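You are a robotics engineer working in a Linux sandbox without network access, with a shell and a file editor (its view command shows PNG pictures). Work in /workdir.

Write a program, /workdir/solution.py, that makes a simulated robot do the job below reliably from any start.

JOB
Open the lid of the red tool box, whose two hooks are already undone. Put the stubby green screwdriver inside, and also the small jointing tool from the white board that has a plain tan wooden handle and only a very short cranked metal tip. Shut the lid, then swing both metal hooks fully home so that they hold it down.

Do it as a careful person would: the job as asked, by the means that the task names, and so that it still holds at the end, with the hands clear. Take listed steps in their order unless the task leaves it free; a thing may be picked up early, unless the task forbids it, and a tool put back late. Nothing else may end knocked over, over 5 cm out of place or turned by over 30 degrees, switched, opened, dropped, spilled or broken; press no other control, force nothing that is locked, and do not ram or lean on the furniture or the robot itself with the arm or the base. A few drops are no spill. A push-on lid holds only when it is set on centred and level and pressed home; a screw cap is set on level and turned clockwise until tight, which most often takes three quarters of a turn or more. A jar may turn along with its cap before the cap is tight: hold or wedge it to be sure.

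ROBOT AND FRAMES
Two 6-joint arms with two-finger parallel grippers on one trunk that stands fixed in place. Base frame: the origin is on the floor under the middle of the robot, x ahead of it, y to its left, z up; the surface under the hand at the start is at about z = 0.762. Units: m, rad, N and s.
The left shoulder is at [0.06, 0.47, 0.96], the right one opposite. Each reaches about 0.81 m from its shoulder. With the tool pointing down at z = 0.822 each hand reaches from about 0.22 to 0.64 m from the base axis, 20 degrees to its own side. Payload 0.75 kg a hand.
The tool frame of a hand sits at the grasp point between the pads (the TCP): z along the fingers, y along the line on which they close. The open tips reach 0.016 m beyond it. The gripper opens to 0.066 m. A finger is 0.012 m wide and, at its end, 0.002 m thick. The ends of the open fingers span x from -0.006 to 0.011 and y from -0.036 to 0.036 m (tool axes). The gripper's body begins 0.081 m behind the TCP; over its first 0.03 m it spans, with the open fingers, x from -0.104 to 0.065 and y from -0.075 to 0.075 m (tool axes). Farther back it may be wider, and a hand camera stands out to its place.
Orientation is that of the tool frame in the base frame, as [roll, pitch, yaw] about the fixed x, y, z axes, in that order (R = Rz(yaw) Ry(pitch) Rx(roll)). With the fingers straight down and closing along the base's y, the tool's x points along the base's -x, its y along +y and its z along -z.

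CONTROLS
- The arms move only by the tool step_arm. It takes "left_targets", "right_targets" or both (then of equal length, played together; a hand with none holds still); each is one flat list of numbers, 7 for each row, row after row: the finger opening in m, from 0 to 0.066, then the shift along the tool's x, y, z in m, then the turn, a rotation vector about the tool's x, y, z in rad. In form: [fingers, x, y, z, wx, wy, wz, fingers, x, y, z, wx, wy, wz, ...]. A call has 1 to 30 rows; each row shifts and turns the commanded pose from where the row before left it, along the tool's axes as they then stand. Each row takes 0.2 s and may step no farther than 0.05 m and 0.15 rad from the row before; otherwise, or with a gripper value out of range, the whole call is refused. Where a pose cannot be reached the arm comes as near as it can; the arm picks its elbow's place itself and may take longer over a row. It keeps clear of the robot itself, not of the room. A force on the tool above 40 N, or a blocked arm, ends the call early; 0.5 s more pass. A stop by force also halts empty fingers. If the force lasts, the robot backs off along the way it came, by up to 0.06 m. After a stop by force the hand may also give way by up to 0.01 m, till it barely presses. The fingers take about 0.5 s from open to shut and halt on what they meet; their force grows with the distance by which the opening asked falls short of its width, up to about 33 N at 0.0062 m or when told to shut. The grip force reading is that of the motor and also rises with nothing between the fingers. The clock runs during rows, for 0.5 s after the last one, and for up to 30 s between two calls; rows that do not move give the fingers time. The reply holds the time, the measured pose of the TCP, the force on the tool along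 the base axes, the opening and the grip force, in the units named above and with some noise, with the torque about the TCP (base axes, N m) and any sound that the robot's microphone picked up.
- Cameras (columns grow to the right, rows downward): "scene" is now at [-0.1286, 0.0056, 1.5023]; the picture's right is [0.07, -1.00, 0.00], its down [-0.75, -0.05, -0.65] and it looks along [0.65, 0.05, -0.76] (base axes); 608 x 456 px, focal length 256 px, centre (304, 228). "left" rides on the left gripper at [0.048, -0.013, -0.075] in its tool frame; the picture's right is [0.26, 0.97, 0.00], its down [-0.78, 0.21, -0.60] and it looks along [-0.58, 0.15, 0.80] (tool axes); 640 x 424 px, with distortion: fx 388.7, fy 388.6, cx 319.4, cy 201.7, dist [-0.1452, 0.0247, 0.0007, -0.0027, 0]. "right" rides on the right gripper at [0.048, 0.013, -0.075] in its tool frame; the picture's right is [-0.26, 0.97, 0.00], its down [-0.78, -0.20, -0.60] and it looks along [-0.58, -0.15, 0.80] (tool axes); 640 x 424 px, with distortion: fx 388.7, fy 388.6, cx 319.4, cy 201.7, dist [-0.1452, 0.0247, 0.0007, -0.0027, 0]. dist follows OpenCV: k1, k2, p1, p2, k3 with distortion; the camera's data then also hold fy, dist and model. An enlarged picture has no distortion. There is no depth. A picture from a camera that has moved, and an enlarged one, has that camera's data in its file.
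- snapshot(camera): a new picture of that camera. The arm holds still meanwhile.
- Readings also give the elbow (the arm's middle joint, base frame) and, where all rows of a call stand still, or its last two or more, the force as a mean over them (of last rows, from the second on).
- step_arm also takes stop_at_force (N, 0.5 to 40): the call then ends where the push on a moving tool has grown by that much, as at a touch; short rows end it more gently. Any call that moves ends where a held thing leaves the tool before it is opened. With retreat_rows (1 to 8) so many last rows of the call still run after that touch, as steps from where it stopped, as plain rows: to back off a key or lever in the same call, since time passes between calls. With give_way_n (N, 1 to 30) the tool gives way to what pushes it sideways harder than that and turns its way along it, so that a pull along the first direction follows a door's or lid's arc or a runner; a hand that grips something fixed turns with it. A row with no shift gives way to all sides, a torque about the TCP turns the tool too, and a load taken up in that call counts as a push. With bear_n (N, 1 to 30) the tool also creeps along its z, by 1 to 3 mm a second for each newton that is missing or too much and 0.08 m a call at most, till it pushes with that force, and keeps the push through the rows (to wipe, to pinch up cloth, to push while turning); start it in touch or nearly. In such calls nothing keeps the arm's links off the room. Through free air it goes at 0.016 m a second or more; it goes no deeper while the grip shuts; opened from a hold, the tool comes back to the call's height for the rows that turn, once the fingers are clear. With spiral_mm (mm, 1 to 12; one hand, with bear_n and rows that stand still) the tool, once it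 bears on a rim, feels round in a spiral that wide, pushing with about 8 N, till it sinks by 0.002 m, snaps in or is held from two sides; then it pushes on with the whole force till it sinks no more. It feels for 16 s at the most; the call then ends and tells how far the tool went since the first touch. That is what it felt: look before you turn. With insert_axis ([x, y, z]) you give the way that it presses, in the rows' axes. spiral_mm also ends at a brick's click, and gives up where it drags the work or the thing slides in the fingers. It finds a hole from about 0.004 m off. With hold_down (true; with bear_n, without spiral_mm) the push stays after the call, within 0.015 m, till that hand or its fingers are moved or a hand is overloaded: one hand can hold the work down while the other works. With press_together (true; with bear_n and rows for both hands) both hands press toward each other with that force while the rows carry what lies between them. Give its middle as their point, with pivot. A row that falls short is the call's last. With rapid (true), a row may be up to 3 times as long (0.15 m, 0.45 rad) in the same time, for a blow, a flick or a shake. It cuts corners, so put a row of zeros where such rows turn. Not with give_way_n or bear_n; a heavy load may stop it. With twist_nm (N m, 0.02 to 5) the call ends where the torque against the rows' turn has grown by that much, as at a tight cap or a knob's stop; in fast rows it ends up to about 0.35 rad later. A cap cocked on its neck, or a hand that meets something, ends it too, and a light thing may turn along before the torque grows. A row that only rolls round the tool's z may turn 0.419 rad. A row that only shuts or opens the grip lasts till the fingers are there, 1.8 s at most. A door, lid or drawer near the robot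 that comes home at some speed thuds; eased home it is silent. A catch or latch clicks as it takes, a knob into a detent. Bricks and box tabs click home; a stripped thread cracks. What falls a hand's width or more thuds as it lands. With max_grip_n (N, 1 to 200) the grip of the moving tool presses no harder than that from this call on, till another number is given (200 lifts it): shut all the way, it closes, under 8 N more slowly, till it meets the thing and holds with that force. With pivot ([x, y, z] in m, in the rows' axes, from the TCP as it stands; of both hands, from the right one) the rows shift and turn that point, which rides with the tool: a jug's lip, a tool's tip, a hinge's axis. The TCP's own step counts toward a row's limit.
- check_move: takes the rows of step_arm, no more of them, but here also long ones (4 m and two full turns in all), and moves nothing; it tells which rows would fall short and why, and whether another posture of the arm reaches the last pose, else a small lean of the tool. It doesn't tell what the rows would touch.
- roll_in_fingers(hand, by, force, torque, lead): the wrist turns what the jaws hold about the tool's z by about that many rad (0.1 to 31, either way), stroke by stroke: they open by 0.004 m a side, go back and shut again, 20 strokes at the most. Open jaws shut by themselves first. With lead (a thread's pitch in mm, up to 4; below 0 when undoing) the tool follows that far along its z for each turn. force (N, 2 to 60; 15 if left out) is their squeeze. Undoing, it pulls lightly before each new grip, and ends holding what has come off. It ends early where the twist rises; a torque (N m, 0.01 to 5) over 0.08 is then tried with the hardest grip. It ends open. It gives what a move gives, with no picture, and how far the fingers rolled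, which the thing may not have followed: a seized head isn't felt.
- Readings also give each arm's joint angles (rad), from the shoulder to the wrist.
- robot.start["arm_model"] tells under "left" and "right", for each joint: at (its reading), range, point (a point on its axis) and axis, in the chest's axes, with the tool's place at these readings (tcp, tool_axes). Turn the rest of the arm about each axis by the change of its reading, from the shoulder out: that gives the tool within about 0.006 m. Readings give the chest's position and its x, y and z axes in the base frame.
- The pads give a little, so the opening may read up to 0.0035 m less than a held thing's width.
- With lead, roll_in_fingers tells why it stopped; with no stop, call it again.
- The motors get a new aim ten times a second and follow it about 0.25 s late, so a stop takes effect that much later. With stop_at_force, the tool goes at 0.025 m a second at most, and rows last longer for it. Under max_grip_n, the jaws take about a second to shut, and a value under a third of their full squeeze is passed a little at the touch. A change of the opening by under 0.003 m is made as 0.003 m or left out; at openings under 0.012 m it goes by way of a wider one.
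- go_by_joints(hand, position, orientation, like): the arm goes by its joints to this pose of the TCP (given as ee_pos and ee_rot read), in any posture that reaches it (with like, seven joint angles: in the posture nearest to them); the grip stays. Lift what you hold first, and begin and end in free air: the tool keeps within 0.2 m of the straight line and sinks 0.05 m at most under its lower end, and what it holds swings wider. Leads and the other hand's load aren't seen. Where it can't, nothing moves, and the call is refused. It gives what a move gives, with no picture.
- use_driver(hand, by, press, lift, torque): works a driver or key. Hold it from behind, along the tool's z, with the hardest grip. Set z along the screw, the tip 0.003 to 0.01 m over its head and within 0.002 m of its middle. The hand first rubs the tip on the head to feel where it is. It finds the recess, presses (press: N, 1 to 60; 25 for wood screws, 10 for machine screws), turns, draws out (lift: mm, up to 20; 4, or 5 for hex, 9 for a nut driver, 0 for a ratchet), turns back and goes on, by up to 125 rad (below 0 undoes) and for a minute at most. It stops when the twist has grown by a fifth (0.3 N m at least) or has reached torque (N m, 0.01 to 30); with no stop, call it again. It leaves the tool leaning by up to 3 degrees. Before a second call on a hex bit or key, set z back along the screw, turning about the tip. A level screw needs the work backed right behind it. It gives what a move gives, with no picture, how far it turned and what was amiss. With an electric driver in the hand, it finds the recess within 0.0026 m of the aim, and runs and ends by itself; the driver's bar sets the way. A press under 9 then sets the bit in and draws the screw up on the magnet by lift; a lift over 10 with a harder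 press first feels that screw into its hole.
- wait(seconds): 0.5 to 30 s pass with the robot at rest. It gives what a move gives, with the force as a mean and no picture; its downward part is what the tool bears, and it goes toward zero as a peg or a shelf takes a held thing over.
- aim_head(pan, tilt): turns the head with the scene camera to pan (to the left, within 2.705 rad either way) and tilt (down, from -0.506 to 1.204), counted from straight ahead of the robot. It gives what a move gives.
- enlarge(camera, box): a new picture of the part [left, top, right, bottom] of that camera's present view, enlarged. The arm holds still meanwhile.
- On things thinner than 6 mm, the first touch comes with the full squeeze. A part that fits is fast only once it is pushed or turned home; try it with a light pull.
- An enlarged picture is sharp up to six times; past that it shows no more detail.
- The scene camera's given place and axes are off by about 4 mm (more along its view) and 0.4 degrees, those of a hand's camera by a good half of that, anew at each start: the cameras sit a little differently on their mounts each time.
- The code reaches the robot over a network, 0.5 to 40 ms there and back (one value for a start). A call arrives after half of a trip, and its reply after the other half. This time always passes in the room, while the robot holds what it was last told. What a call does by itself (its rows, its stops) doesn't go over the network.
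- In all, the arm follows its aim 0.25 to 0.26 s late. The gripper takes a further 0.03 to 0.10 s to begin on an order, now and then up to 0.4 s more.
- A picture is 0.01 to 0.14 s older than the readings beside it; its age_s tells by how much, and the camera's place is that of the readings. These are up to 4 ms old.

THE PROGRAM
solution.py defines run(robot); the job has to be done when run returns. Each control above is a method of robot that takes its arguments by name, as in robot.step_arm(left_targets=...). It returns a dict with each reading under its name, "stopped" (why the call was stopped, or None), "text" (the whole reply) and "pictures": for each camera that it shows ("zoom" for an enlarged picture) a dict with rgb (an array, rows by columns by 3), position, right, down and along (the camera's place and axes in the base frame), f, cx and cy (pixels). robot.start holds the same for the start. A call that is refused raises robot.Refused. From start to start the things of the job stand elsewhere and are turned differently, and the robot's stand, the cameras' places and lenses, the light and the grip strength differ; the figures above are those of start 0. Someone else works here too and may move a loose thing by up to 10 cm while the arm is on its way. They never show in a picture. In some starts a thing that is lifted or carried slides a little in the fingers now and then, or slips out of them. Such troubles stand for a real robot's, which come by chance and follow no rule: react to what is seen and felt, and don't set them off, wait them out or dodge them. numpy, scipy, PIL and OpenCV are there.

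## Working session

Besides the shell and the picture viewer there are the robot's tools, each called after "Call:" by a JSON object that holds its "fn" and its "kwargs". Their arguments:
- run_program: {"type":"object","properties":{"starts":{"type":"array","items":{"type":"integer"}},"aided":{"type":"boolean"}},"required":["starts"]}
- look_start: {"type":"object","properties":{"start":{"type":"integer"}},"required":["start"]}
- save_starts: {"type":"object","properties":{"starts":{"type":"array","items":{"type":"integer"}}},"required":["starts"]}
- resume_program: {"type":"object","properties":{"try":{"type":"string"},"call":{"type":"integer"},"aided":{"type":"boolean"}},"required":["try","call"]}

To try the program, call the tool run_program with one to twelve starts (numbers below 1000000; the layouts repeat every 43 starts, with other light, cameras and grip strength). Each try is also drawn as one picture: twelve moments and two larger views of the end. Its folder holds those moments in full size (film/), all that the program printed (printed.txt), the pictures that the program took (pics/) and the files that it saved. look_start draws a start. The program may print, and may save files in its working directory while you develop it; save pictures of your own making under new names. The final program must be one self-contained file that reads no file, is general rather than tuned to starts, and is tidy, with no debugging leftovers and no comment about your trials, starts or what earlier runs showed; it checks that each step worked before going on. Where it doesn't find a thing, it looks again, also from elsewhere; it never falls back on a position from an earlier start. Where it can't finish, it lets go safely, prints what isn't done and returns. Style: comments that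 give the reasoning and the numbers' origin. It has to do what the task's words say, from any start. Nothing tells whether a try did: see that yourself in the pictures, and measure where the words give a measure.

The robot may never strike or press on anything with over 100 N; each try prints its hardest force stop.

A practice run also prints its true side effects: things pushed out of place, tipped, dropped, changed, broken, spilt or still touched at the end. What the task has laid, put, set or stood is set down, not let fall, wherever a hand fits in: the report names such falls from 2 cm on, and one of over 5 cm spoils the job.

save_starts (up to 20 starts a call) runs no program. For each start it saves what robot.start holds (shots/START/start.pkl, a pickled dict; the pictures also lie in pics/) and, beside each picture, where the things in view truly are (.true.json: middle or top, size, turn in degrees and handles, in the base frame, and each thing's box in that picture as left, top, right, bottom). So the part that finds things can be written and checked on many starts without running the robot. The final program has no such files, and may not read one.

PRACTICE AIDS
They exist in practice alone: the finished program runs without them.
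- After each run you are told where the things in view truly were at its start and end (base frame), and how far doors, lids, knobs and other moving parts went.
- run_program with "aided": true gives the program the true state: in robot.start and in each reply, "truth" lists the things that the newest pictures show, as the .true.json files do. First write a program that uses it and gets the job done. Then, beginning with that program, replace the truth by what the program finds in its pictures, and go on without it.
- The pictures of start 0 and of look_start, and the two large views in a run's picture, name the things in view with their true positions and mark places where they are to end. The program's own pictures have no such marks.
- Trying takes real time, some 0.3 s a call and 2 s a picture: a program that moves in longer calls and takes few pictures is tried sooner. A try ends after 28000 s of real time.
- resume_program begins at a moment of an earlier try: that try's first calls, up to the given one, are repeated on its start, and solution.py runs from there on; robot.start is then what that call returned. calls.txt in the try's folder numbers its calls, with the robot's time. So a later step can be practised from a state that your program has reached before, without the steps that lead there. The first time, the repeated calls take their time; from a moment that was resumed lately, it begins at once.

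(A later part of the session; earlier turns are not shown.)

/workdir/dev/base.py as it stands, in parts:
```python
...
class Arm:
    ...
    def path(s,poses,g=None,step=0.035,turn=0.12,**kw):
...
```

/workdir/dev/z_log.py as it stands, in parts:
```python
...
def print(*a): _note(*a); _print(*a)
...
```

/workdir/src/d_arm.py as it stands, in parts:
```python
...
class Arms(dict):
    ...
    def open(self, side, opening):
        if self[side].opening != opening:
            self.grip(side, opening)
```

```bash
cd /workdir && cat src/d_arm.py src/e_things.py
```

```text
# ---------------------------------------------------------------- moving the arms
FAST, SLOW = 0.028, 0.008          # metres a row: through free air, and near or at things


class Halted(Trouble):
    """The robot ended a move early."""


class Arm:
    """One arm, moved in true joint angles.

    A soft joint with friction comes to rest short of its command, and lower.  So the command
    leads the wanted angle by that much, on whichever side the joint last moved to.
    """

    def __init__(self, side, estimate, start):
        self.side, self.name, self.estimate = side, NAME[side], estimate
        self.opening, self.load = OPEN, None
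        self.pulling = np.zeros(6)         # -1 to 1: where in its play each joint's command lies
        self.read(start)
        self.planned = self.motors         # what the present command should give in free air
        self.mount = inv(self.pose) @ Picture(start["pictures"][self.name], side, None).given

    def read(self, reply):
        T = shift(reply[self.name + "_ee_pos"])
        T[:3, :3] = Rotation.from_euler("xyz", reply[self.name + "_ee_rot"]).as_matrix()
        self.motors = joints(self.side, T)[0]
        self.width = reply[self.name + "_grip_width"]

    @property
    def q(self):
        return self.motors + self.estimate.offsets(self.side)

    @property
    def pose(self):
        return tool_pose(self.side, self.q)

    @property
    def aim(self):
        return tool_pose(self.side, self.planned + self.estimate.offsets(self.side))

    def command(self):
        """The commanded pose.  Play and sag were measured on free moves in many postures."""
        heading = turn(2, -self.side * self.planned[0]) @ shift(-shoulder(self.side))
        lever = np.dot([1 / 2, 1 / 3, 1 / 6], [(heading @ T)[0, 3]      # of the arm's weight
                                                for T in links(self.side, self.planned)])
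        play = np.array([0.0033, 0.010 + 0.026 * abs(lever), 0.0075, 0.0032, 0.0044, 0.0033])
        sag = np.array([0, 0.068 * lever, 0.0055, 0, 0, 0])
        return tool_pose(self.side, self.planned + play * self.pulling - sag)

    def rows(self, way):
        """Rows for step_arm that lead through these motor angles."""
        rows = []
        for motors in way:
            before = self.command()
            turned = np.clip((motors - self.planned) / 0.001, -0.7, 0.7)
            self.pulling, self.planned = np.clip(self.pulling + turned, -1, 1), motors
            rows += [self.opening, *twist(inv(before) @ self.command())]
        return [float(value) for value in rows]

    def along(self, poses):
        """True joint angles along straight lines from where the hand is meant to be."""
        poses = [self.aim, *np.reshape(poses, (-1, 4, 4))]
        line = [between(a, b, t) for a, b in zip(poses, poses[1:]) for t in np.linspace(0, 1, 6)]
        return joints(self.side, np.array(line), STRETCH)[0]

    def give(self, way):
        """Where a level push takes the hand on the soft joints, for each metre along its way."""
        levers = (tool_pose(self.side, self.q + 1e-4 * np.eye(6)) - self.pose)[:, :3, 3] * (X + Y)
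        moved = levers.T @ levers @ way
        return moved / (moved @ way)


class Arms(dict):
    """Both arms by side, and the moves that they make alone or together."""

    def __init__(self, robot, estimate):
        super().__init__({side: Arm(side, estimate, robot.start) for side in NAME})
        self.robot = robot

    def call(self, rows, **options):
        try:
            reply = self.robot.step_arm(**{NAME[side] + "_targets": rows[side] for side in rows},
                                        **options)
        except self.robot.Refused as refusal:
            raise Trouble(f"a move was refused: {refusal}") from refusal
        for arm in self.values():
            arm.read(reply)
        if reply["stopped"] or "out of reach" in reply["text"]:
            for side in rows:
                self[side].planned, self[side].pulling = self[side].motors, np.zeros(6)
            raise Halted(str(reply["stopped"] or "a move fell short"))

    def can_go(self, side, way):
        """Asks the robot, which also knows where an arm would meet its body, about a way."""
        arm = copy.copy(self[side])
        rows = arm.rows(way[4::5] - arm.estimate.offsets(side))
        try:
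            reply = self.robot.check_move(**{arm.name + "_targets": rows})
        except self.robot.Refused:
            return False
        return "fall short" not in reply["text"]

    def play(self, ways, pace, pressing=False, ease=0):
        """Moves arms along their true joint angles, in step, at about this pace.

        Afterward a hand's lag is taken to last, so that the next move makes up for it, unless
        the hand is pressing on something.  The last bit, as long as ease, goes at a quarter pace.
        """
        ways = {side: np.r_[[self[side].planned], way - self[side].estimate.offsets(side)]
                for side, way in ways.items()}
        effort = 0
        for side, way in ways.items():
            poses = tool_pose(side, way)
            steps = np.array([apart(a, b) for a, b in zip(poses, poses[1:])])
            effort = np.maximum(effort, np.c_[steps, np.abs(np.diff(way, axis=0))].dot(
                np.diag([1] + [0.25] * 7)).max(1))
        done = np.r_[0, np.cumsum(effort + 1e-9)]
        done += 3 * np.maximum(done - max(done[-1] - ease, 0), 0)
        marks = np.linspace(0, done[-1], max(4, 2 + int(done[-1] / pace)))[1:]
        for part in np.array_split(marks, 1 + len(marks) // 30):
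            self.call({side: self[side].rows(interp1d(done, way, axis=0)(part))
                       for side, way in ways.items()})
        for side in () if pressing else ways:
            self[side].planned = self[side].motors

    def move(self, side, poses, pace=SLOW, pressing=False, ease=0):
        self.play({side: self[side].along(poses)}, pace, pressing, ease)

    def follow(self, side, path, pace=SLOW, ease=0):
        """Goes along a path from where the hand has got to on it."""
        nearest = np.linalg.norm(path[:, :3, 3] - self[side].pose[:3, 3], axis=1).argmin()
        self.move(side, path[min(nearest + 1, len(path) - 1):], pace, ease=ease)

    def settle(self, side, pose, within=0.002):
        """Goes to a pose nearby, and corrects what is left."""
        for _ in range(3):
            self.move(side, pose)
            left = apart(self[side].pose, pose)[0]
            if left < within or left > 0.012:      # that far off, something is in the way
                break
        note("  settle", side, round(left * 1000, 1))

    def lower(self, side, poses, pace=SLOW):
        """Goes down along poses.  A hand that comes to rest on something sooner eases off there."""
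        arm, pose = self[side], poses[-1]
        self.move(side, poses, pace, pressing=True, ease=0.008)
        short = arm.pose[2, 3] - pose[2, 3]
        note("lower", ((arm.pose[:3, 3] - pose[:3, 3]) * 1000).round(1))
        if short > 0.003:
            self.move(side, slide(2, short) @ pose)
        elif apart(arm.pose, pose)[0] > 0.002:
            arm.planned = arm.motors
            self.move(side, pose)

    def back_off(self, side):
        self.move(side, self[side].aim @ slide(2, -0.06), 2 * SLOW)

    def grip(self, side, opening, force=200):
        self[side].opening = opening
        self.call({side: [opening, 0, 0, 0, 0, 0, 0]}, max_grip_n=force)
        return self[side].width

    def open(self, side, opening):
        if self[side].opening != opening:
            self.grip(side, opening)


# ---------------------------------------------------------------- the other things on the bench
def search_tin(picture, around=None):
    """The best match for the tin's outline, as (score, place): anywhere, or around a place."""
    a = degrees(0, 350, 10)
    rim = np.c_[TIN_R * np.cos(a), TIN_R * np.sin(a), 0 * a + TIN_TOP]
    if around is None:
        x, y = grid(np.arange(0.26, 0.62, 0.007), np.arange(-0.55, 0.55, 0.007))
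    else:
        x, y = grid(*(middle + np.linspace(-0.015, 0.015, 21) for middle in around))
    feet = np.c_[x, y, 0 * x][:, None]
    across = TIN_R * unit(np.cross(feet - picture.eye, Z))
    heights = np.outer(np.linspace(TABLE + 0.02, TIN_TOP - 0.02, 9), Z)
    flanks = np.concatenate([feet + across + heights, feet - across + heights], 1)
    maps = picture.edge_maps(2 if around is None else 1)
    score = (picture.edge_strength(maps, feet + rim, unit(np.cross(Z, rim))).mean(1)
             + picture.edge_strength(maps, flanks, Z).mean(1)) / 2
    return score.max(), feet[score.argmax(), 0, :2]


# The parts of a tool's likeness.  There are two flanks, up to three bands of skin and up to two
# pieces of metal.  BEYOND is where the metal would go on if it were a longer tool's.
BEYOND, BUTT, FLANK, SKIN, METAL = 0, 1, 2, 4, 7


def tool_rings(tool):
    """A tool as rings: centre, axis, radius, the normal's share along and across, and the part."""
    rings = []
    for a, b in zip(np.array(tool.outline), np.array(tool.outline[1:])):
        way, count = unit(b - a), int(np.ceil(np.linalg.norm(b - a) / (0.15 * tool.half)))
        rings += [(x, 0, 0, *X, r, -way[1], way[0], BUTT if x < -0.85 * tool.half else FLANK)
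                  for x, r in a + np.outer(np.arange(count) + 0.5, b - a) / count]
    pieces = list(enumerate(zip(np.array(tool.metal), np.array(tool.metal[1:])), METAL))
    for part, (a, b) in pieces + [(BEYOND, pieces[-1][1])]:
        rings += [(*(a + t * (b - a)), 0, *unit(b - a), 0, METAL_R, 0, 1, part)
                  for t in ((1.2, 1.35, 1.5) if part == BEYOND else np.linspace(0.2, 0.92, 5))]
    return np.hsplit(np.array(rings), [3, 6, 7, 8, 9])


def likeness(parts):
    """One score, 0 to 1, from those of the parts (first axis).  The weakest count most."""
    parts[BEYOND] = 1 - parts[BEYOND]
    return (np.maximum(parts, 0.01) ** -2).mean(0) ** -0.5


class ToolSearch:
    """Looks for a tool in a picture, within a radius of a point and at that point's height.

    The picture is redrawn as from above, a millimetre to the pixel.  Slopes are those of the
    brightness's logarithm, so that they are alike in light and in shade.
    """
    PIXEL = 0.001

    def __init__(self, picture, tool, middle, radius):
        self.tool, self.middle, self.radius = tool, middle, radius
        self.top = picture.from_above(middle, radius + 2 * tool.half + 0.06, self.PIXEL)
        tone = cv2.GaussianBlur(np.log(np.float32(self.top.rgb) + 15), (0, 0), 0.7)
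        gx, gy = (cv2.Sobel(tone, -1, *d) / 8 for d in ((1, 0), (0, 1)))
        xx, xy, yy = ((a * b).mean(2) for a, b in ((gx, gx), (gx, gy), (gy, gy)))
        ways = np.float32([(np.cos(a), np.sin(a)) for a in degrees(0, 165, 15)])
        slopes = [np.sqrt(np.abs(xx * c * c + 2 * xy * c * s + yy * s * s)) for c, s in ways]
        edges = []
        for k, way in enumerate(ways):     # an edge is steeper than what lies beside it
            beside = sum(cv2.warpAffine(slopes[k], np.c_[np.eye(2), step * way], xx.shape[::-1])
                         for step in (-2.5, 2.5))
            sharp = np.maximum(slopes[k] - slopes[k - 6] - 0.45 * beside, 0)
            edges.append(sharp / (sharp + 0.015))
        if tool is SCREWDRIVER:
            # Green ends and a grey middle.  The lamps are blue and orange, so green is told
            # against the mean of red and blue.  Amid the box's paint the light itself may be red.
            red, green, blue = np.moveaxis(cv2.blur(tone, (3, 3)), 2, 0)
            cast = np.clip(1.5 * cv2.blur(red - green, (60, 60)) - 0.4, 0, 0.5)
            ends, waist = (np.minimum(green - (r + blue) / 2 - 0.08, green - r + 0.15) / 0.12
                            for r in (red - cast, red))
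            skin = [np.clip(ends, 0, 1), np.clip(1 - waist, 0, 1)]
        else:
            # Shaded across, as it is round, and plain along, where the others are speckled.
            soft = [cv2.blur(slope, (5, 5)) for slope in slopes]
            skin = [across / (across + 0.01) / (1 + (along / 0.012) ** 2)
                    for across, along in zip(soft, soft[6:] + soft[:6])]
        # What speaks for the tool at each pixel, with edges allowed to lie 1 or 2 pixels off.
        # What isn't in sight counts about as much as a chance match.
        self.maps = {}
        for slack in (1, 2):
            disc = cv2.getStructuringElement(cv2.MORPH_ELLIPSE, (2 * slack + 1,) * 2)
            maps = [cv2.blur(cv2.dilate(edge, disc), (3, 3)) for edge in edges] + skin
            maps.append(np.full_like(xx, 0.3))
            self.maps[slack] = np.where(self.top.free > 0.99, maps, np.float32(0.3))

    def probes(self, states):
        """Where each state is looked up, as (map, row, column), and each part's weights."""
        tool, top, poses = self.tool, self.top, lying(self.tool, states)
        centre, axis, radius, along, across, part = tool_rings(tool)
        sight = unit(centre - place(inv(poses), [top.eye]))
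        ahead = (sight * axis).sum(-1, keepdims=True)
        away = unit(sight - ahead * axis)
        side = np.cross(axis, away)
        # The outline lies where the surface's normal is square to the line of sight.
        cos = np.clip(-along * ahead / (across * np.sqrt(1 - ahead ** 2)), -1, 1)
        radials = [cos * away + s * np.sqrt(1 - cos ** 2) * side for s in (-1, 1)]
        points = [centre + radius * radial for radial in radials]
        ways = [np.cross(along * axis + across * radial, sight) for radial in radials]
        parts = [part[:, 0], part[:, 0] + (part[:, 0] == FLANK)]
        body = (radius[:, 0] > 0.7 * tool.radius) & (np.abs(centre[:, 0]) < 0.045)
        band = np.digitize(centre[body, 0], (-0.019, 0.015)) * (tool is SCREWDRIVER)
        for s in (-0.55, 0, 0.55):
            points.append((centre + radius * (s * side - np.sqrt(1 - s * s) * away))[:, body])
            ways.append(0 * points[-1] + X)
            parts.append(SKIN + band)
        uv, normal = top.normals(place(poses, np.hstack(points)),
                                 np.hstack(ways) @ np.swapaxes(poses[:, :3, :3], 1, 2))
        layers, skin = direction_bins(normal), np.s_[:, 2 * len(centre):]
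        layers[skin] = 12 + (np.tile(band % 2, 3) if tool is SCREWDRIVER else layers[skin])
        layers[np.hstack([cos[..., 0]] * 2 + [cos[:, body, 0]] * 3) < -0.9] = -1     # the far side
        u, v = np.moveaxis(np.clip(np.rint(uv).astype(int), 0, len(top.rgb) - 1), -1, 0)
        weights = np.hstack(parts) == np.unique(np.hstack(parts))[:, None]
        return (layers, v, u), np.float32(weights / weights.sum(1, keepdims=True))

    def matches(self, yaws, overs, count=1):
        """The best few matches as (score, state), the best first.  Tries every third pixel."""
        yaw, over = grid(yaws, overs)
        states = np.c_[np.tile(self.middle, (len(yaw), 1)), yaw, over]
        probes, weights = self.probes(states)
        n, found = int(self.radius / self.PIXEL), []
        for state, *own in zip(states, *probes):
            values = [self.maps[2][k, v - n:v + n:3, u - n:u + n:3] for k, v, u in zip(*own)]
            scores = likeness(np.tensordot(weights, values, 1))
            v, u = np.unravel_index(scores.argmax(), scores.shape)
            found.append((scores.max(), state + self.PIXEL * np.r_[3 * u - n, n - 3 * v, 0, 0, 0]))
        best = []
        for _, state in best_first(found):
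            if all(np.linalg.norm((state - other) * [1, 1, 1, 0.05, 1]) > 0.02 for other in best):
                best.append(state)
        return best_first(self.refine(state) for state in best[:count])

    def refine(self, state):
        """Improves a match by a random search that narrows in rounds."""
        random = np.random.default_rng(0)
        states = state[None]
        for slack, spread in ((2, 1), (2, 0.6), (1, 0.4), (1, 0.2)):
            steps = spread * random.normal(size=(150, 5)) * [0.002, 0.002, 0, 0.04, 0]
            states = np.r_[states, np.resize(states, steps.shape) + steps]
            probes, weights = self.probes(states)
            scores = likeness(weights @ self.maps[slack][probes].T)
            states = states[np.argsort(-scores)[:10]]
        return scores.max(), states[0]
```

Call:
{"fn": "run_program", "kwargs": {"starts": [700,701,702,703,704,705,706,707,708,709,710,711]}}

```text
start 700: the program ran to its end; ended at 364 s after 168 calls; force stops 0; side effects: none; picture: runs/054_start700/film.png
truly, at the start (base frame, m): tool box lid middle [0.406, -0.103, 0.915], turned to -0.0 degrees (shut 0.0, open 105.0); stubby screwdriver middle [0.38, 0.31, 0.939], turned -90.0 degrees; tool box middle [0.407, -0.103, 0.822], turned -115.0 degrees; short jointer middle [0.674, -0.333, 0.792], turned 67.0 degrees; right tool box hook middle [0.252, -0.189, 0.869], turned to 50.4 degrees (shut 0.0, open 80.0); left tool box hook middle [0.372, 0.07, 0.869], turned to 50.2 degrees (shut 0.0, open 80.0); lid middle [0.38, 0.31, 0.921], turned -90.0 degrees; emulsion tin middle [0.38, 0.31, 0.84], turned -90.0 degrees
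truly, at the end (base frame, m): tool box lid middle [0.407, -0.109, 0.915], turned to -0.0 degrees (shut 0.0, open 105.0); tool box middle [0.407, -0.109, 0.822], turned -115.0 degrees; right tool box hook middle [0.263, -0.174, 0.889], turned to 0.0 degrees (shut 0.0, open 80.0); left tool box hook middle [0.362, 0.043, 0.889], turned to 0.0 degrees (shut 0.0, open 80.0); lid middle [0.38, 0.31, 0.921], turned -90.0 degrees; emulsion tin middle [0.38, 0.31, 0.84], turned -90.0 degrees
truly, parts that move: tool box lid turns from 0 (shut) to 105 (open) degrees: -0 at the start, -0 to 105 on the way, -0 at the end; right tool box hook turns from 0 (shut) to 80 (open) degrees: 50.4 at the start, -0 to 51.4 on the way, 0 at the end; left tool box hook turns from 0 (shut) to 80 (open) degrees: 50.2 at the start, -0 to 51.1 on the way, 0 at the end; safety drawer slides from 0 (shut) to 330 (open) mm: 0 at the start, 0 to 0 on the way, 0 at the end
Both tools are in the box, the lid is shut and both hooks are home. The box stands 0.7 cm from its place.

start 701: the program ran to its end; ended at 480 s after 207 calls; force stops 0; side effects: none; picture: runs/054_start701/film.png
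truly, at the start (base frame, m): tool box lid middle [0.443, -0.073, 0.915], turned to -0.0 degrees (shut 0.0, open 105.0); stubby screwdriver middle [0.38, 0.31, 0.939], turned -90.0 degrees; tool box middle [0.443, -0.073, 0.822], turned 85.0 degrees; short jointer middle [0.674, -0.333, 0.792], turned 67.0 degrees; lid middle [0.38, 0.31, 0.921], turned -90.0 degrees; emulsion tin middle [0.38, 0.31, 0.84], turned -90.0 degrees
truly, at the end (base frame, m): tool box lid middle [0.445, -0.077, 0.915], turned to -0.0 degrees (shut 0.0, open 105.0); tool box middle [0.445, -0.077, 0.822], turned 95.0 degrees; right tool box hook middle [0.538, 0.051, 0.89], turned to 0.0 degrees (shut 0.0, open 80.0); left tool box hook middle [0.559, -0.186, 0.89], turned to 0.0 degrees (shut 0.0, open 80.0); lid middle [0.38, 0.31, 0.921], turned -90.0 degrees; emulsion tin middle [0.38, 0.31, 0.84], turned -90.0 degrees
truly, parts that move: tool box lid turns from 0 (shut) to 105 (open) degrees: -0 at the start, -0 to 105 on the way, -0 at the end; right tool box hook turns from 0 (shut) to 80 (open) degrees: 50 at the start, -0 to 52 on the way, 0 at the end; left tool box hook turns from 0 (shut) to 80 (open) degrees: 50 at the start, -0 to 52.3 on the way, 0 at the end
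Both tools are in the box, the lid is shut and both hooks are home. The box stands 0.4 cm from its place.

start 702: the program ran to its end; ended at 484 s after 235 calls; force stops 0; side effects: none; picture: runs/054_start702/film.png
truly, at the start (base frame, m): tool box lid middle [0.325, -0.052, 0.915], turned to -0.0 degrees (shut 0.0, open 105.0); stubby screwdriver middle [0.38, 0.31, 0.939], turned -90.0 degrees; tool box middle [0.325, -0.052, 0.822], turned -89.0 degrees; short jointer middle [0.674, -0.333, 0.792], turned 67.0 degrees; right tool box hook middle [0.223, -0.196, 0.869], turned to 50.3 degrees (shut 0.0, open 80.0); left tool box hook middle [0.219, 0.089, 0.869], turned to 50.3 degrees (shut 0.0, open 80.0); lid middle [0.38, 0.31, 0.921], turned -90.0 degrees; emulsion tin middle [0.38, 0.31, 0.84], turned -90.0 degrees; tan rag middle [0.563, -0.114, 0.765], its own corners [[0.588, -0.022, 0.769], [0.509, -0.144, 0.763], [0.59, -0.202, 0.767], [0.51, -0.082, 0.763]], 62% lying open
truly, at the end (base frame, m): tool box lid middle [0.327, -0.052, 0.915], turned to -0.0 degrees (shut 0.0, open 105.0); tool box middle [0.327, -0.052, 0.822], turned -89.0 degrees; right tool box hook middle [0.225, -0.173, 0.889], turned to 0.0 degrees (shut 0.0, open 80.0); left tool box hook middle [0.221, 0.065, 0.889], turned to 0.0 degrees (shut 0.0, open 80.0); lid middle [0.38, 0.31, 0.921], turned -90.0 degrees; emulsion tin middle [0.38, 0.31, 0.84], turned -90.0 degrees
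truly, parts that move: tool box lid turns from 0 (shut) to 105 (open) degrees: -0 at the start, -0 to 105 on the way, -0 at the end; right tool box hook turns from 0 (shut) to 80 (open) degrees: 50.3 at the start, -0 to 52.1 on the way, 0 at the end; left tool box hook turns from 0 (shut) to 80 (open) degrees: 50.3 at the start, -0 to 52 on the way, 0 at the end; safety drawer slides from 0 (shut) to 330 (open) mm: 0 at the start, 0 to 0 on the way, 0 at the end
Trying again, as stopped in row 8 (right hand): the held thing left the tool; the commanded pose is now the measured one.
Both tools are in the box, the lid is shut and both hooks are home. The box stands 0.2 cm from its place.

start 703: the program ran to its end; ended at 429 s after 193 calls; force stops 0; side effects: none; picture: runs/054_start703/film.png
truly, at the start (base frame, m): tool box lid middle [0.405, -0.068, 0.915], turned to -0.0 degrees (shut 0.0, open 105.0); stubby screwdriver middle [0.38, 0.31, 0.939], turned -90.0 degrees; tool box middle [0.404, -0.068, 0.822], turned 103.0 degrees; short jointer middle [0.674, -0.333, 0.792], turned 67.0 degrees; lid middle [0.38, 0.31, 0.921], turned -90.0 degrees; emulsion tin middle [0.38, 0.31, 0.84], turned -90.0 degrees
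truly, at the end (base frame, m): tool box lid middle [0.401, -0.074, 0.915], turned to -0.0 degrees (shut 0.0, open 105.0); tool box middle [0.401, -0.074, 0.822], turned 102.0 degrees; right tool box hook middle [0.477, 0.064, 0.889], turned to 0.0 degrees (shut 0.0, open 80.0); left tool box hook middle [0.528, -0.168, 0.889], turned to 0.0 degrees (shut 0.0, open 80.0); lid middle [0.38, 0.31, 0.921], turned -90.0 degrees; emulsion tin middle [0.38, 0.31, 0.84], turned -90.0 degrees
truly, parts that move: tool box lid turns from 0 (shut) to 105 (open) degrees: -0 at the start, -0 to 105 on the way, -0 at the end; right tool box hook turns from 0 (shut) to 80 (open) degrees: 50.2 at the start, -0 to 51.9 on the way, 0 at the end; left tool box hook turns from 0 (shut) to 80 (open) degrees: 50.2 at the start, -0 to 51.5 on the way, 0 at the end
Both tools are in the box, the lid is shut and both hooks are home. The box stands 0.9 cm from its place.

start 704: the program ran to its end; ended at 433 s after 218 calls; force stops 0; side effects: none; picture: runs/054_start704/film.png
truly, at the start (base frame, m): tool box lid middle [0.393, -0.155, 0.915], turned to -0.0 degrees (shut 0.0, open 105.0); stubby screwdriver middle [0.38, 0.26, 0.939], turned -90.0 degrees; tool box middle [0.393, -0.154, 0.822], turned -61.0 degrees; short jointer middle [0.674, -0.383, 0.792], turned 67.0 degrees; right tool box hook middle [0.371, -0.33, 0.87], turned to 50.0 degrees (shut 0.0, open 80.0); left tool box hook middle [0.232, -0.08, 0.869], turned to 50.8 degrees (shut 0.0, open 80.0); lid middle [0.38, 0.26, 0.921], turned -90.0 degrees; emulsion tin middle [0.38, 0.26, 0.84], turned -90.0 degrees
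truly, at the end (base frame, m): tool box lid middle [0.395, -0.155, 0.915], turned to -0.0 degrees (shut 0.0, open 105.0); tool box middle [0.396, -0.155, 0.822], turned -61.0 degrees; right tool box hook middle [0.363, -0.31, 0.889], turned to 0.0 degrees (shut 0.0, open 80.0); left tool box hook middle [0.246, -0.103, 0.889], turned to 0.0 degrees (shut 0.0, open 80.0); lid middle [0.38, 0.26, 0.921], turned -90.0 degrees
truly, parts that move: tool box lid turns from 0 (shut) to 105 (open) degrees: -0 at the start, -0 to 105 on the way, -0 at the end; right tool box hook turns from 0 (shut) to 80 (open) degrees: 50 at the start, -0 to 52.2 on the way, 0 at the end; left tool box hook turns from 0 (shut) to 80 (open) degrees: 50.8 at the start, -0 to 52.7 on the way, 0 at the end; safety drawer slides from 0 (shut) to 330 (open) mm: 0 at the start, 0 to 0 on the way, 0 at the end
Both tools are in the box, the lid is shut and both hooks are home. The box stands 0.3 cm from its place.

start 705: the program ran to its end; ended at 549 s after 260 calls; force stops 0; side effects: none; picture: runs/054_start705/film.png
truly, at the start (base frame, m): tool box lid middle [0.387, -0.084, 0.915], turned to -0.0 degrees (shut 0.0, open 105.0); stubby screwdriver middle [0.38, 0.31, 0.939], turned -90.0 degrees; tool box middle [0.387, -0.084, 0.822], turned -98.0 degrees; short jointer middle [0.674, -0.333, 0.792], turned 67.0 degrees; right tool box hook middle [0.264, -0.211, 0.869], turned to 50.3 degrees (shut 0.0, open 80.0); left tool box hook middle [0.303, 0.072, 0.869], turned to 50.3 degrees (shut 0.0, open 80.0); lid middle [0.38, 0.31, 0.921], turned -90.0 degrees; emulsion tin middle [0.38, 0.31, 0.84], turned -90.0 degrees
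truly, at the end (base frame, m): tool box lid middle [0.373, -0.105, 0.915], turned to -0.0 degrees (shut 0.0, open 105.0); tool box middle [0.373, -0.105, 0.822], turned -97.0 degrees; right tool box hook middle [0.254, -0.209, 0.889], turned to 0.0 degrees (shut 0.0, open 80.0); left tool box hook middle [0.285, 0.027, 0.889], turned to 0.0 degrees (shut 0.0, open 80.0); lid middle [0.38, 0.31, 0.921], turned -90.0 degrees; emulsion tin middle [0.38, 0.31, 0.84], turned -90.0 degrees
truly, parts that move: tool box lid turns from 0 (shut) to 105 (open) degrees: -0 at the start, -0 to 105 on the way, -0 at the end; right tool box hook turns from 0 (shut) to 80 (open) degrees: 50.3 at the start, -0 to 52.3 on the way, 0 at the end; left tool box hook turns from 0 (shut) to 80 (open) degrees: 50.3 at the start, -0 to 52.2 on the way, 0 at the end
Trying again, as stopped in row 8 (left hand): the held thing left the tool; the commanded pose is now the measured one.
Both tools are in the box, the lid is shut and both hooks are home. The box stands 2.7 cm from its place.

start 706: the program ran to its end; ended at 409 s after 193 calls; force stops 0; side effects: none; picture: runs/054_start706/film.png
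truly, at the start (base frame, m): tool box lid middle [0.435, -0.023, 0.915], turned to -0.0 degrees (shut 0.0, open 105.0); stubby screwdriver middle [0.38, 0.31, 0.939], turned -90.0 degrees; tool box middle [0.436, -0.023, 0.822], turned -88.0 degrees; short jointer middle [0.674, -0.333, 0.792], turned 67.0 degrees; right tool box hook middle [0.337, -0.17, 0.87], turned to 50.0 degrees (shut 0.0, open 80.0); left tool box hook middle [0.326, 0.115, 0.869], turned to 50.9 degrees (shut 0.0, open 80.0); lid middle [0.38, 0.31, 0.921], turned -90.0 degrees; emulsion tin middle [0.38, 0.31, 0.84], turned -90.0 degrees
truly, at the end (base frame, m): tool box lid middle [0.44, -0.023, 0.915], turned to -0.0 degrees (shut 0.0, open 105.0); tool box middle [0.44, -0.023, 0.822], turned -87.0 degrees; right tool box hook middle [0.342, -0.147, 0.889], turned to 0.0 degrees (shut 0.0, open 80.0); left tool box hook middle [0.329, 0.09, 0.889], turned to 0.0 degrees (shut 0.0, open 80.0); lid middle [0.38, 0.31, 0.921], turned -90.0 degrees; emulsion tin middle [0.38, 0.31, 0.84], turned -90.0 degrees
truly, parts that move: tool box lid turns from 0 (shut) to 105 (open) degrees: -0 at the start, -0 to 105 on the way, -0 at the end; right tool box hook turns from 0 (shut) to 80 (open) degrees: 50 at the start, -0 to 52.1 on the way, 0 at the end; left tool box hook turns from 0 (shut) to 80 (open) degrees: 50.9 at the start, -0 to 52.6 on the way, 0 at the end
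Both tools are in the box, the lid is shut and both hooks are home. The box stands 0.4 cm from its place.

start 707: the program ran to its end; ended at 395 s after 190 calls; force stops 0; side effects: none; picture: runs/054_start707/film.png
truly, at the start (base frame, m): tool box lid middle [0.373, -0.114, 0.915], turned to -0.0 degrees (shut 0.0, open 105.0); stubby screwdriver middle [0.38, 0.31, 0.939], turned -90.0 degrees; tool box middle [0.373, -0.114, 0.822], turned -96.0 degrees; short jointer middle [0.674, -0.333, 0.792], turned 67.0 degrees; right tool box hook middle [0.254, -0.245, 0.869], turned to 50.3 degrees (shut 0.0, open 80.0); left tool box hook middle [0.285, 0.039, 0.869], turned to 50.3 degrees (shut 0.0, open 80.0); lid middle [0.38, 0.31, 0.921], turned -90.0 degrees; emulsion tin middle [0.38, 0.31, 0.84], turned -90.0 degrees; tan rag middle [0.563, -0.113, 0.765], its own corners [[0.588, -0.022, 0.769], [0.509, -0.144, 0.763], [0.59, -0.202, 0.767], [0.51, -0.082, 0.763]], 62% lying open
truly, at the end (base frame, m): tool box lid middle [0.376, -0.114, 0.915], turned to -0.0 degrees (shut 0.0, open 105.0); tool box middle [0.376, -0.114, 0.822], turned -96.0 degrees; right tool box hook middle [0.259, -0.221, 0.889], turned to 0.0 degrees (shut 0.0, open 80.0); left tool box hook middle [0.286, 0.016, 0.889], turned to 0.0 degrees (shut 0.0, open 80.0); lid middle [0.38, 0.31, 0.921], turned -90.0 degrees; emulsion tin middle [0.38, 0.31, 0.84], turned -90.0 degrees
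truly, parts that move: tool box lid turns from 0 (shut) to 105 (open) degrees: -0 at the start, -0 to 105 on the way, -0 at the end; right tool box hook turns from 0 (shut) to 80 (open) degrees: 50.3 at the start, -0 to 51.9 on the way, 0 at the end; left tool box hook turns from 0 (shut) to 80 (open) degrees: 50.3 at the start, -0 to 51.8 on the way, 0 at the end; safety drawer slides from 0 (shut) to 330 (open) mm: 0 at the start, 0 to 0 on the way, 0 at the end
Both tools are in the box, the lid is shut and both hooks are home. The box stands 0.7 cm from its place.

start 708: the program ran to its end; ended at 536 s after 206 calls; force stops 0; side effects: none; picture: runs/054_start708/film.png
truly, at the start (base frame, m): tool box lid middle [0.446, -0.123, 0.915], turned to -0.0 degrees (shut 0.0, open 105.0); stubby screwdriver middle [0.48, 0.21, 0.939], turned -90.0 degrees; tool box middle [0.446, -0.123, 0.822], turned 103.0 degrees; short jointer middle [0.774, -0.433, 0.792], turned 67.0 degrees; lid middle [0.48, 0.21, 0.921], turned -90.0 degrees; emulsion tin middle [0.48, 0.21, 0.84], turned -90.0 degrees
truly, at the end (base frame, m): tool box lid middle [0.43, -0.145, 0.915], turned to -0.0 degrees (shut 0.0, open 105.0); tool box middle [0.43, -0.145, 0.822], turned 102.0 degrees; right tool box hook middle [0.508, -0.006, 0.889], turned to 1.9 degrees (shut 0.0, open 80.0); left tool box hook middle [0.556, -0.241, 0.889], turned to 0.0 degrees (shut 0.0, open 80.0)
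truly, parts that move: tool box lid turns from 0 (shut) to 105 (open) degrees: -0 at the start, -0 to 105 on the way, -0 at the end; right tool box hook turns from 0 (shut) to 80 (open) degrees: 50.3 at the start, -0 to 52 on the way, 1.9 at the end; safety drawer slides from 0 (shut) to 330 (open) mm: 0 at the start, 0 to 0 on the way, 0 at the end; left tool box hook turns from 0 (shut) to 80 (open) degrees: 50.6 at the start, -0 to 51.9 on the way, 0 at the end; fixings drawer slides from 0 (shut) to 330 (open) mm: 0 at the start, 0 to 0 on the way, 0 at the end
Both tools are in the box, the lid is shut and both hooks are home. The box stands 2.8 cm from its place.

start 709: the program ran to its end; ended at 447 s after 198 calls; force stops 0; side effects: none; picture: runs/054_start709/film.png
truly, at the start (base frame, m): tool box lid middle [0.412, -0.232, 0.915], turned to -0.0 degrees (shut 0.0, open 105.0); stubby screwdriver middle [0.38, 0.11, 0.939], turned -90.0 degrees; tool box middle [0.412, -0.232, 0.822], turned 69.0 degrees; short jointer middle [0.674, -0.533, 0.792], turned 67.0 degrees; left tool box hook middle [0.459, -0.403, 0.869], turned to 50.3 degrees (shut 0.0, open 80.0); lid middle [0.38, 0.11, 0.921], turned -90.0 degrees
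truly, at the end (base frame, m): tool box lid middle [0.389, -0.241, 0.915], turned to -0.0 degrees (shut 0.0, open 105.0); tool box middle [0.389, -0.241, 0.822], turned 92.0 degrees; right tool box hook middle [0.489, -0.118, 0.889], turned to 0.0 degrees (shut 0.0, open 80.0); left tool box hook middle [0.498, -0.356, 0.889], turned to 0.0 degrees (shut 0.0, open 80.0)
truly, parts that move: tool box lid turns from 0 (shut) to 105 (open) degrees: -0 at the start, -0 to 105 on the way, -0 at the end; left tool box hook turns from 0 (shut) to 80 (open) degrees: 50.3 at the start, -0 to 51.7 on the way, 0 at the end; right tool box hook turns from 0 (shut) to 80 (open) degrees: 50.5 at the start, -0 to 51.7 on the way, 0 at the end
Both tools are in the box, the lid is shut and both hooks are home. The box stands 2.6 cm from its place.

start 710: the program ran to its end; ended at 399 s after 194 calls; force stops 0; side effects: none; picture: runs/054_start710/film.png
truly, at the start (base frame, m): tool box lid middle [0.365, -0.04, 0.915], turned to -0.0 degrees (shut 0.0, open 105.0); stubby screwdriver middle [0.38, 0.31, 0.939], turned -90.0 degrees; tool box middle [0.365, -0.04, 0.822], turned -109.0 degrees; short jointer middle [0.674, -0.333, 0.792], turned 67.0 degrees; right tool box hook middle [0.22, -0.141, 0.869], turned to 50.3 degrees (shut 0.0, open 80.0); left tool box hook middle [0.313, 0.129, 0.869], turned to 50.3 degrees (shut 0.0, open 80.0); lid middle [0.38, 0.31, 0.921], turned -90.0 degrees; emulsion tin middle [0.38, 0.31, 0.84], turned -90.0 degrees
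truly, at the end (base frame, m): tool box lid middle [0.37, -0.043, 0.915], turned to -0.0 degrees (shut 0.0, open 105.0); tool box middle [0.37, -0.043, 0.822], turned -110.0 degrees; right tool box hook middle [0.232, -0.121, 0.889], turned to 0.0 degrees (shut 0.0, open 80.0); left tool box hook middle [0.312, 0.104, 0.889], turned to 0.0 degrees (shut 0.0, open 80.0); lid middle [0.38, 0.31, 0.921], turned -90.0 degrees; emulsion tin middle [0.38, 0.31, 0.84], turned -90.0 degrees
truly, parts that move: tool box lid turns from 0 (shut) to 105 (open) degrees: -0 at the start, -0 to 105 on the way, -0 at the end; right tool box hook turns from 0 (shut) to 80 (open) degrees: 50.3 at the start, -0 to 51.9 on the way, 0 at the end; left tool box hook turns from 0 (shut) to 80 (open) degrees: 50.3 at the start, -0 to 51.7 on the way, 0 at the end; safety drawer slides from 0 (shut) to 330 (open) mm: 0 at the start, 0 to 0 on the way, 0 at the end
Both tools are in the box, the lid is shut and both hooks are home. The box stands 0.5 cm from its place.

start 711: the program ran to its end; ended at 470 s after 218 calls; force stops 0; side effects: none; picture: runs/054_start711/film.png
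truly, at the start (base frame, m): tool box lid middle [0.366, -0.136, 0.915], turned to -0.0 degrees (shut 0.0, open 105.0); stubby screwdriver middle [0.38, 0.21, 0.939], turned -90.0 degrees; tool box middle [0.366, -0.136, 0.822], turned 69.0 degrees; short jointer middle [0.674, -0.433, 0.792], turned 67.0 degrees; left tool box hook middle [0.411, -0.307, 0.869], turned to 50.3 degrees (shut 0.0, open 80.0); lid middle [0.38, 0.21, 0.921], turned -90.0 degrees; emulsion tin middle [0.38, 0.21, 0.84], turned -90.0 degrees
truly, at the end (base frame, m): tool box lid middle [0.347, -0.137, 0.915], turned to -0.0 degrees (shut 0.0, open 105.0); tool box middle [0.347, -0.137, 0.822], turned 81.0 degrees; right tool box hook middle [0.469, -0.036, 0.889], turned to 0.0 degrees (shut 0.0, open 80.0); left tool box hook middle [0.431, -0.271, 0.889], turned to 0.0 degrees (shut 0.0, open 80.0); lid middle [0.38, 0.21, 0.921], turned -90.0 degrees
truly, parts that move: tool box lid turns from 0 (shut) to 105 (open) degrees: -0 at the start, -0 to 105 on the way, -0 at the end; left tool box hook turns from 0 (shut) to 80 (open) degrees: 50.3 at the start, -0 to 52.1 on the way, 0 at the end; right tool box hook turns from 0 (shut) to 80 (open) degrees: 50.3 at the start, -0 to 52.2 on the way, 0 at the end
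Both tools are in the box, the lid is shut and both hooks are home. The box stands 1.9 cm from its place.
```

```bash
cd /workdir && ls runs/054_start702 runs/054_start702/film; ls runs/054_start702/pics | grep png | tr '\n' ' '; echo; cut -c1-110 runs/054_start702/calls.txt | sed -n 1,12p
```

```text
runs/054_start702:
calls.txt
film
film.png
pics
printed.txt
solution.py

runs/054_start702/film:
00_0s.png
01_34s.png
02_51s.png
03_83s.png
04_107s.png
05_138s.png
06_170s.png
07_218s.png
08_270s.png
09_345s.png
10_408s.png
11_484s.png
000_left.png 000_right.png 000_scene.png 006_zoom.png 007_zoom.png 008_zoom.png 012_left.png 015_left.png 021_right.png 025_right.png 029_zoom.png 030_zoom.png 032_zoom.png 036_left.png 039_zoom.png 040_zoom.png 042_zoom.png 043_zoom.png 047_right.png 051_zoom.png 052_zoom.png 058_left.png 069_right.png 086_zoom.png 087_zoom.png 093_left.png 096_left.png 098_left.png 107_left.png 108_zoom.png 118_left.png 123_zoom.png 124_zoom.png 130_right.png 133_right.png 135_right.png 149_zoom.png 150_zoom.png 151_zoom.png 152_zoom.png 153_zoom.png 158_right.png 161_right.png 164_right.png 168_right.png 171_right.png 174_zoom.png 175_zoom.png 179_right.png 182_right.png 184_right.png 194_right.png 195_zoom.png 206_right.png 209_zoom.png 210_zoom.png 214_right.png 224_left.png 241_zoom.png 242_zoom.png 247_left.png 257_zoom.png 258_zoom.png 259_zoom.png 263_right.png 272_zoom.png 273_zoom.png 274_zoom.png 
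1 0.1 s check_move
2 4.6 s step_arm
3 4.7 s check_move
4 8.2 s step_arm
5 8.3 s enlarge
6 10.3 s enlarge
7 10.8 s enlarge
8 12.1 s check_move
9 16.3 s step_arm
10 16.3 s snapshot
11 16.9 s check_move
12 19.9 s step_arm
```

View /workdir/runs/054_start702/film.png

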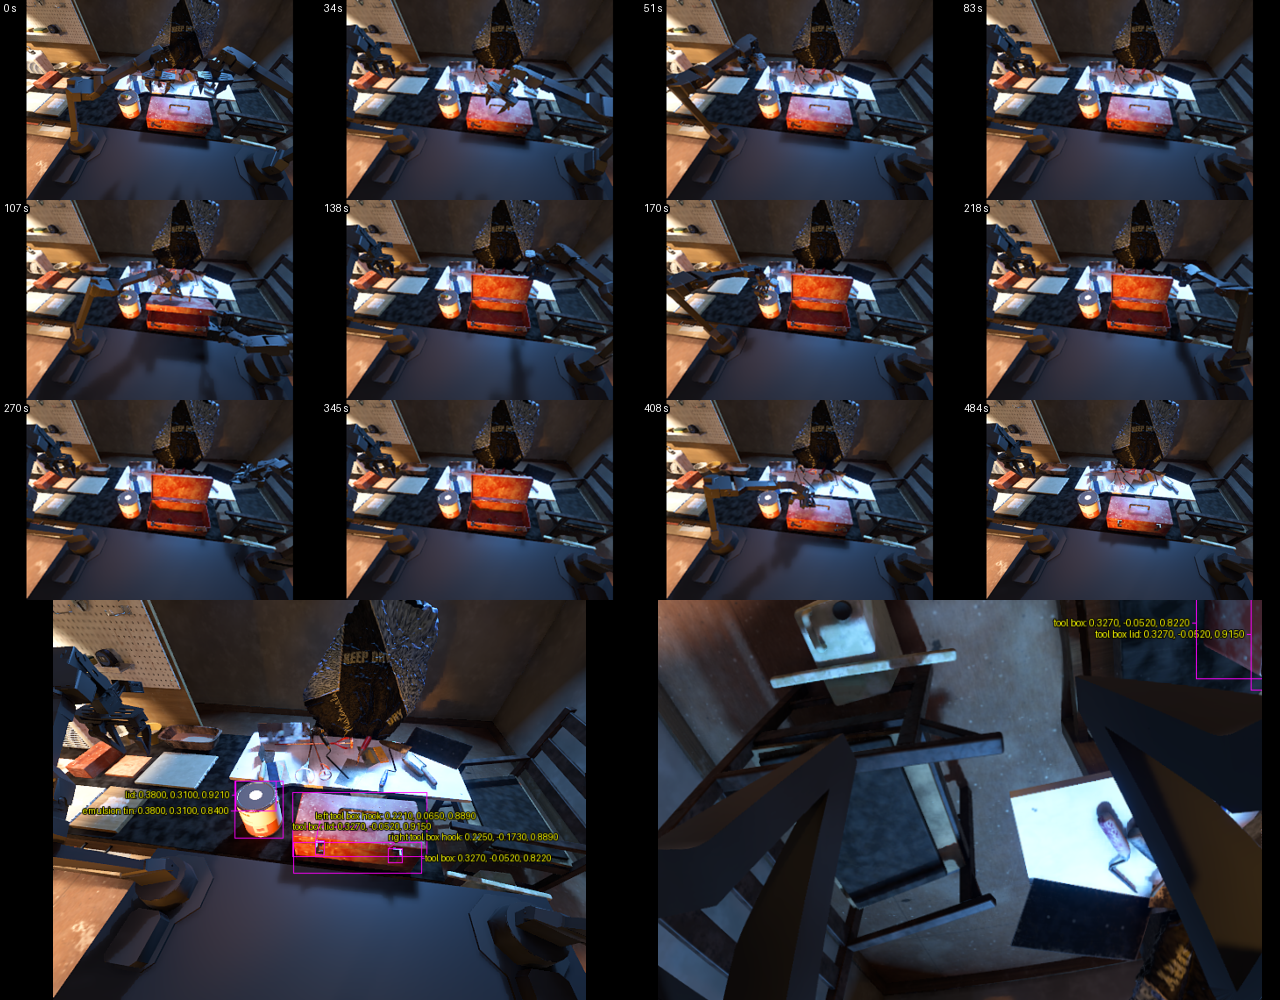

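```bash
cd /workdir && cat runs/054_start702/pics/206_right.json | head -c 600; echo; cat > dev/inside.py <<'E'
import sys, glob, json, os, numpy as np, cv2
# contact sheet of the looks into the open box: camera 0.3 m from a point on the box's floor, open fingers
run=sys.argv[1]; dirs=sorted(glob.glob(f'runs/{run}_start*'), key=lambda d:int(d.split('start')[1]))
rows=[]
for d in dirs:
    found=[]
    names=sorted(glob.glob(d+'/pics/*.png'))
    for i,p in enumerate(names):
        if not ('left' in p or 'right' in p) or '000_' in p: continue
        j=json.load(open(p[:-4]+'.json'))
        e=np.array(j['position']); a=np.array(j['along'])
        if a[2]>-0.3: continue
        t=(0.78-e[2])/a[2]; h=e+t*a
        if 0.27<t<0.335 and h[0]<0.56 and -0.45<h[1]<0.2 and i>14: found.append(p)
    print(d,[os.path.basename(f) for f in found])
    ims=[]
    for f in found[-2:]:
        im=cv2.imread(f).astype(np.float32)/255
        im=np.uint8(255*np.clip(im/np.percentile(im[100:330,160:480],99),0,1)**0.6)
        im=cv2.resize(im[40:400,80:560],(400,300),interpolation=cv2.INTER_AREA)
        cv2.putText(im,d.split('start')[1]+' '+os.path.basename(f)[:-4],(5,18),0,0.6,(0,255,255),2); ims.append(im)
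    while len(ims)<2: ims.append(np.zeros((300,400,3),np.uint8))
    rows.append(np.hstack(ims))
for k in range(0,len(rows),6):
    part=rows[k:k+6]
    while len(part)%2: part.append(0*part[0])
    cv2.imwrite(f'/tmp/inside_{run}_{k//6}.png', np.vstack([np.hstack(part[i:i+2]) for i in range(0,len(part),2)]))
E
python dev/inside.py 054
```

```text
{"position": [0.3043, -0.11, 1.0819], "right": [-0.7702, -0.6334, -0.0739], "down": [-0.6227, 0.7721, -0.1268], "along": [0.1374, -0.0516, -0.9892], "f": 388.7, "cx": 319.4, "cy": 201.7, "fy": 388.6, "dist": [-0.1452, 0.0247, 0.0007, -0.0027, 0], "model": "radial", "age_s": 0.038}
runs/054_start700 ['105_left.png', '142_right.png', '188_right.png']
runs/054_start701 ['090_right.png', '144_left.png', '181_right.png', '220_right.png']
runs/054_start702 ['058_left.png', '118_left.png', '171_right.png', '194_right.png', '206_right.png', '247_left.png']
runs/054_start703 ['119_left.png', '156_right.png', '206_right.png']
runs/054_start704 ['046_left.png', '049_left.png', '086_right.png', '145_left.png', '184_right.png']
runs/054_start705 ['058_left.png', '116_left.png', '126_right.png', '132_left.png', '143_left.png', '151_right.png', '199_left.png', '235_right.png']
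runs/054_start706 ['066_right.png', '124_left.png', '159_right.png']
runs/054_start707 ['154_right.png']
runs/054_start708 ['088_left.png', '137_left.png', '176_right.png', '220_right.png', '227_left.png', '237_left.png']
runs/054_start709 ['136_right.png', '170_right.png']
runs/054_start710 ['059_left.png', '119_left.png', '159_right.png']
runs/054_start711 ['059_left.png', '092_right.png', '147_left.png', '183_right.png', '251_left.png']
```

```bash
cd /workdir && cat > dev/inside.py <<'E'
import sys, glob, json, os, numpy as np, cv2
# contact sheet of the looks into the open box: a hand's picture of the box's floor, then a survey
run=sys.argv[1]; dirs=sorted(glob.glob(f'runs/{run}_start*'), key=lambda d:int(d.split('start')[1]))
rows=[]
for d in dirs:
    found=[]
    names=sorted(glob.glob(d+'/pics/*.png'))
    for i,p in enumerate(names[:-1]):
        if not ('left' in p or 'right' in p) or '000_' in p or 'zoom' not in names[i+1]: continue
        j=json.load(open(p[:-4]+'.json'))
        e=np.array(j['position']); a=np.array(j['along'])
        if a[2]>-0.3: continue
        t=(0.78-e[2])/a[2]; h=e+t*a
        k=int(os.path.basename(p)[:3]); prev=int(os.path.basename(names[i-1])[:3])
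        if 0.24<t<0.37 and h[0]<0.56 and -0.45<h[1]<0.2 and i>18 and k-prev>=8 and 'zoom' not in names[i-1] or (0.27<t<0.335 and h[0]<0.56 and i>18 and k-prev>=8): found.append(p)
    print(d,[os.path.basename(f) for f in found])
    ims=[]
    for f in found[:3]:
        im=cv2.imread(f).astype(np.float32)/255
        im=np.uint8(255*np.clip(im/np.percentile(im[100:330,160:480],99),0,1)**0.6)
        im=cv2.resize(im[30:390,80:560],(400,300),interpolation=cv2.INTER_AREA)
        cv2.putText(im,d.split('start')[1]+' '+os.path.basename(f)[:-4],(5,18),0,0.6,(0,255,255),2); ims.append(im)
    while len(ims)<2: ims.append(np.zeros((300,400,3),np.uint8))
    rows.append(np.hstack(ims[:2]))
for k in range(0,len(rows),6):
    part=rows[k:k+6]
    while len(part)%2: part.append(0*part[0])
    cv2.imwrite(f'/tmp/inside_{run}_{k//6}.png', np.vstack([np.hstack(part[i:i+2]) for i in range(0,len(part),2)]))
E
python dev/inside.py 054
```

```text
runs/054_start700 ['105_left.png', '142_right.png']
runs/054_start701 ['144_left.png', '181_right.png', '220_right.png', '238_left.png']
runs/054_start702 ['107_left.png', '118_left.png', '194_right.png', '206_right.png']
runs/054_start703 ['119_left.png', '156_right.png', '206_right.png', '223_left.png']
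runs/054_start704 ['145_left.png', '184_right.png', '203_right.png']
runs/054_start705 ['151_right.png', '199_left.png', '235_right.png']
runs/054_start706 ['124_left.png', '159_right.png', '178_right.png']
runs/054_start707 ['116_left.png', '154_right.png']
runs/054_start708 ['088_left.png', '137_left.png', '176_right.png', '220_right.png', '237_left.png']
runs/054_start709 ['136_right.png', '170_right.png', '210_right.png']
runs/054_start710 ['119_left.png', '159_right.png', '177_left.png']
runs/054_start711 ['147_left.png', '183_right.png', '200_left.png', '232_right.png', '251_left.png']
```

```bash
cd /workdir && cat > dev/sheet2.py <<'E'
import sys, glob, numpy as np, cv2
# usage: run out start:pic start:pic ...
run,out=sys.argv[1:3]; ims=[]
for a in sys.argv[3:]:
    s,k=a.split(':'); f=glob.glob(f'runs/{run}_start{s}/pics/{int(k):03d}_*.png')[0]
    im=cv2.imread(f).astype(np.float32)/255
    im=np.uint8(255*np.clip(im/np.percentile(im[100:330,160:480],99),0,1)**0.6)
    im=cv2.resize(im[30:390,80:560],(400,300),interpolation=cv2.INTER_AREA)
    cv2.putText(im,a,(5,18),0,0.6,(0,255,255),2); ims.append(im)
while len(ims)%4: ims.append(0*ims[0])
cv2.imwrite(out,np.vstack([np.hstack(ims[i:i+4]) for i in range(0,len(ims),4)]))
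E
python dev/sheet2.py 054 /tmp/in_a.png 700:105 700:142 701:144 701:181 702:118 702:206 703:119 703:156 704:145 704:184 705:199 705:235
python dev/sheet2.py 054 /tmp/in_b.png 706:124 706:159 707:116 707:154 708:137 708:176 709:136 709:170 710:119 710:159 711:147 711:183
```

```text
(no output)
```

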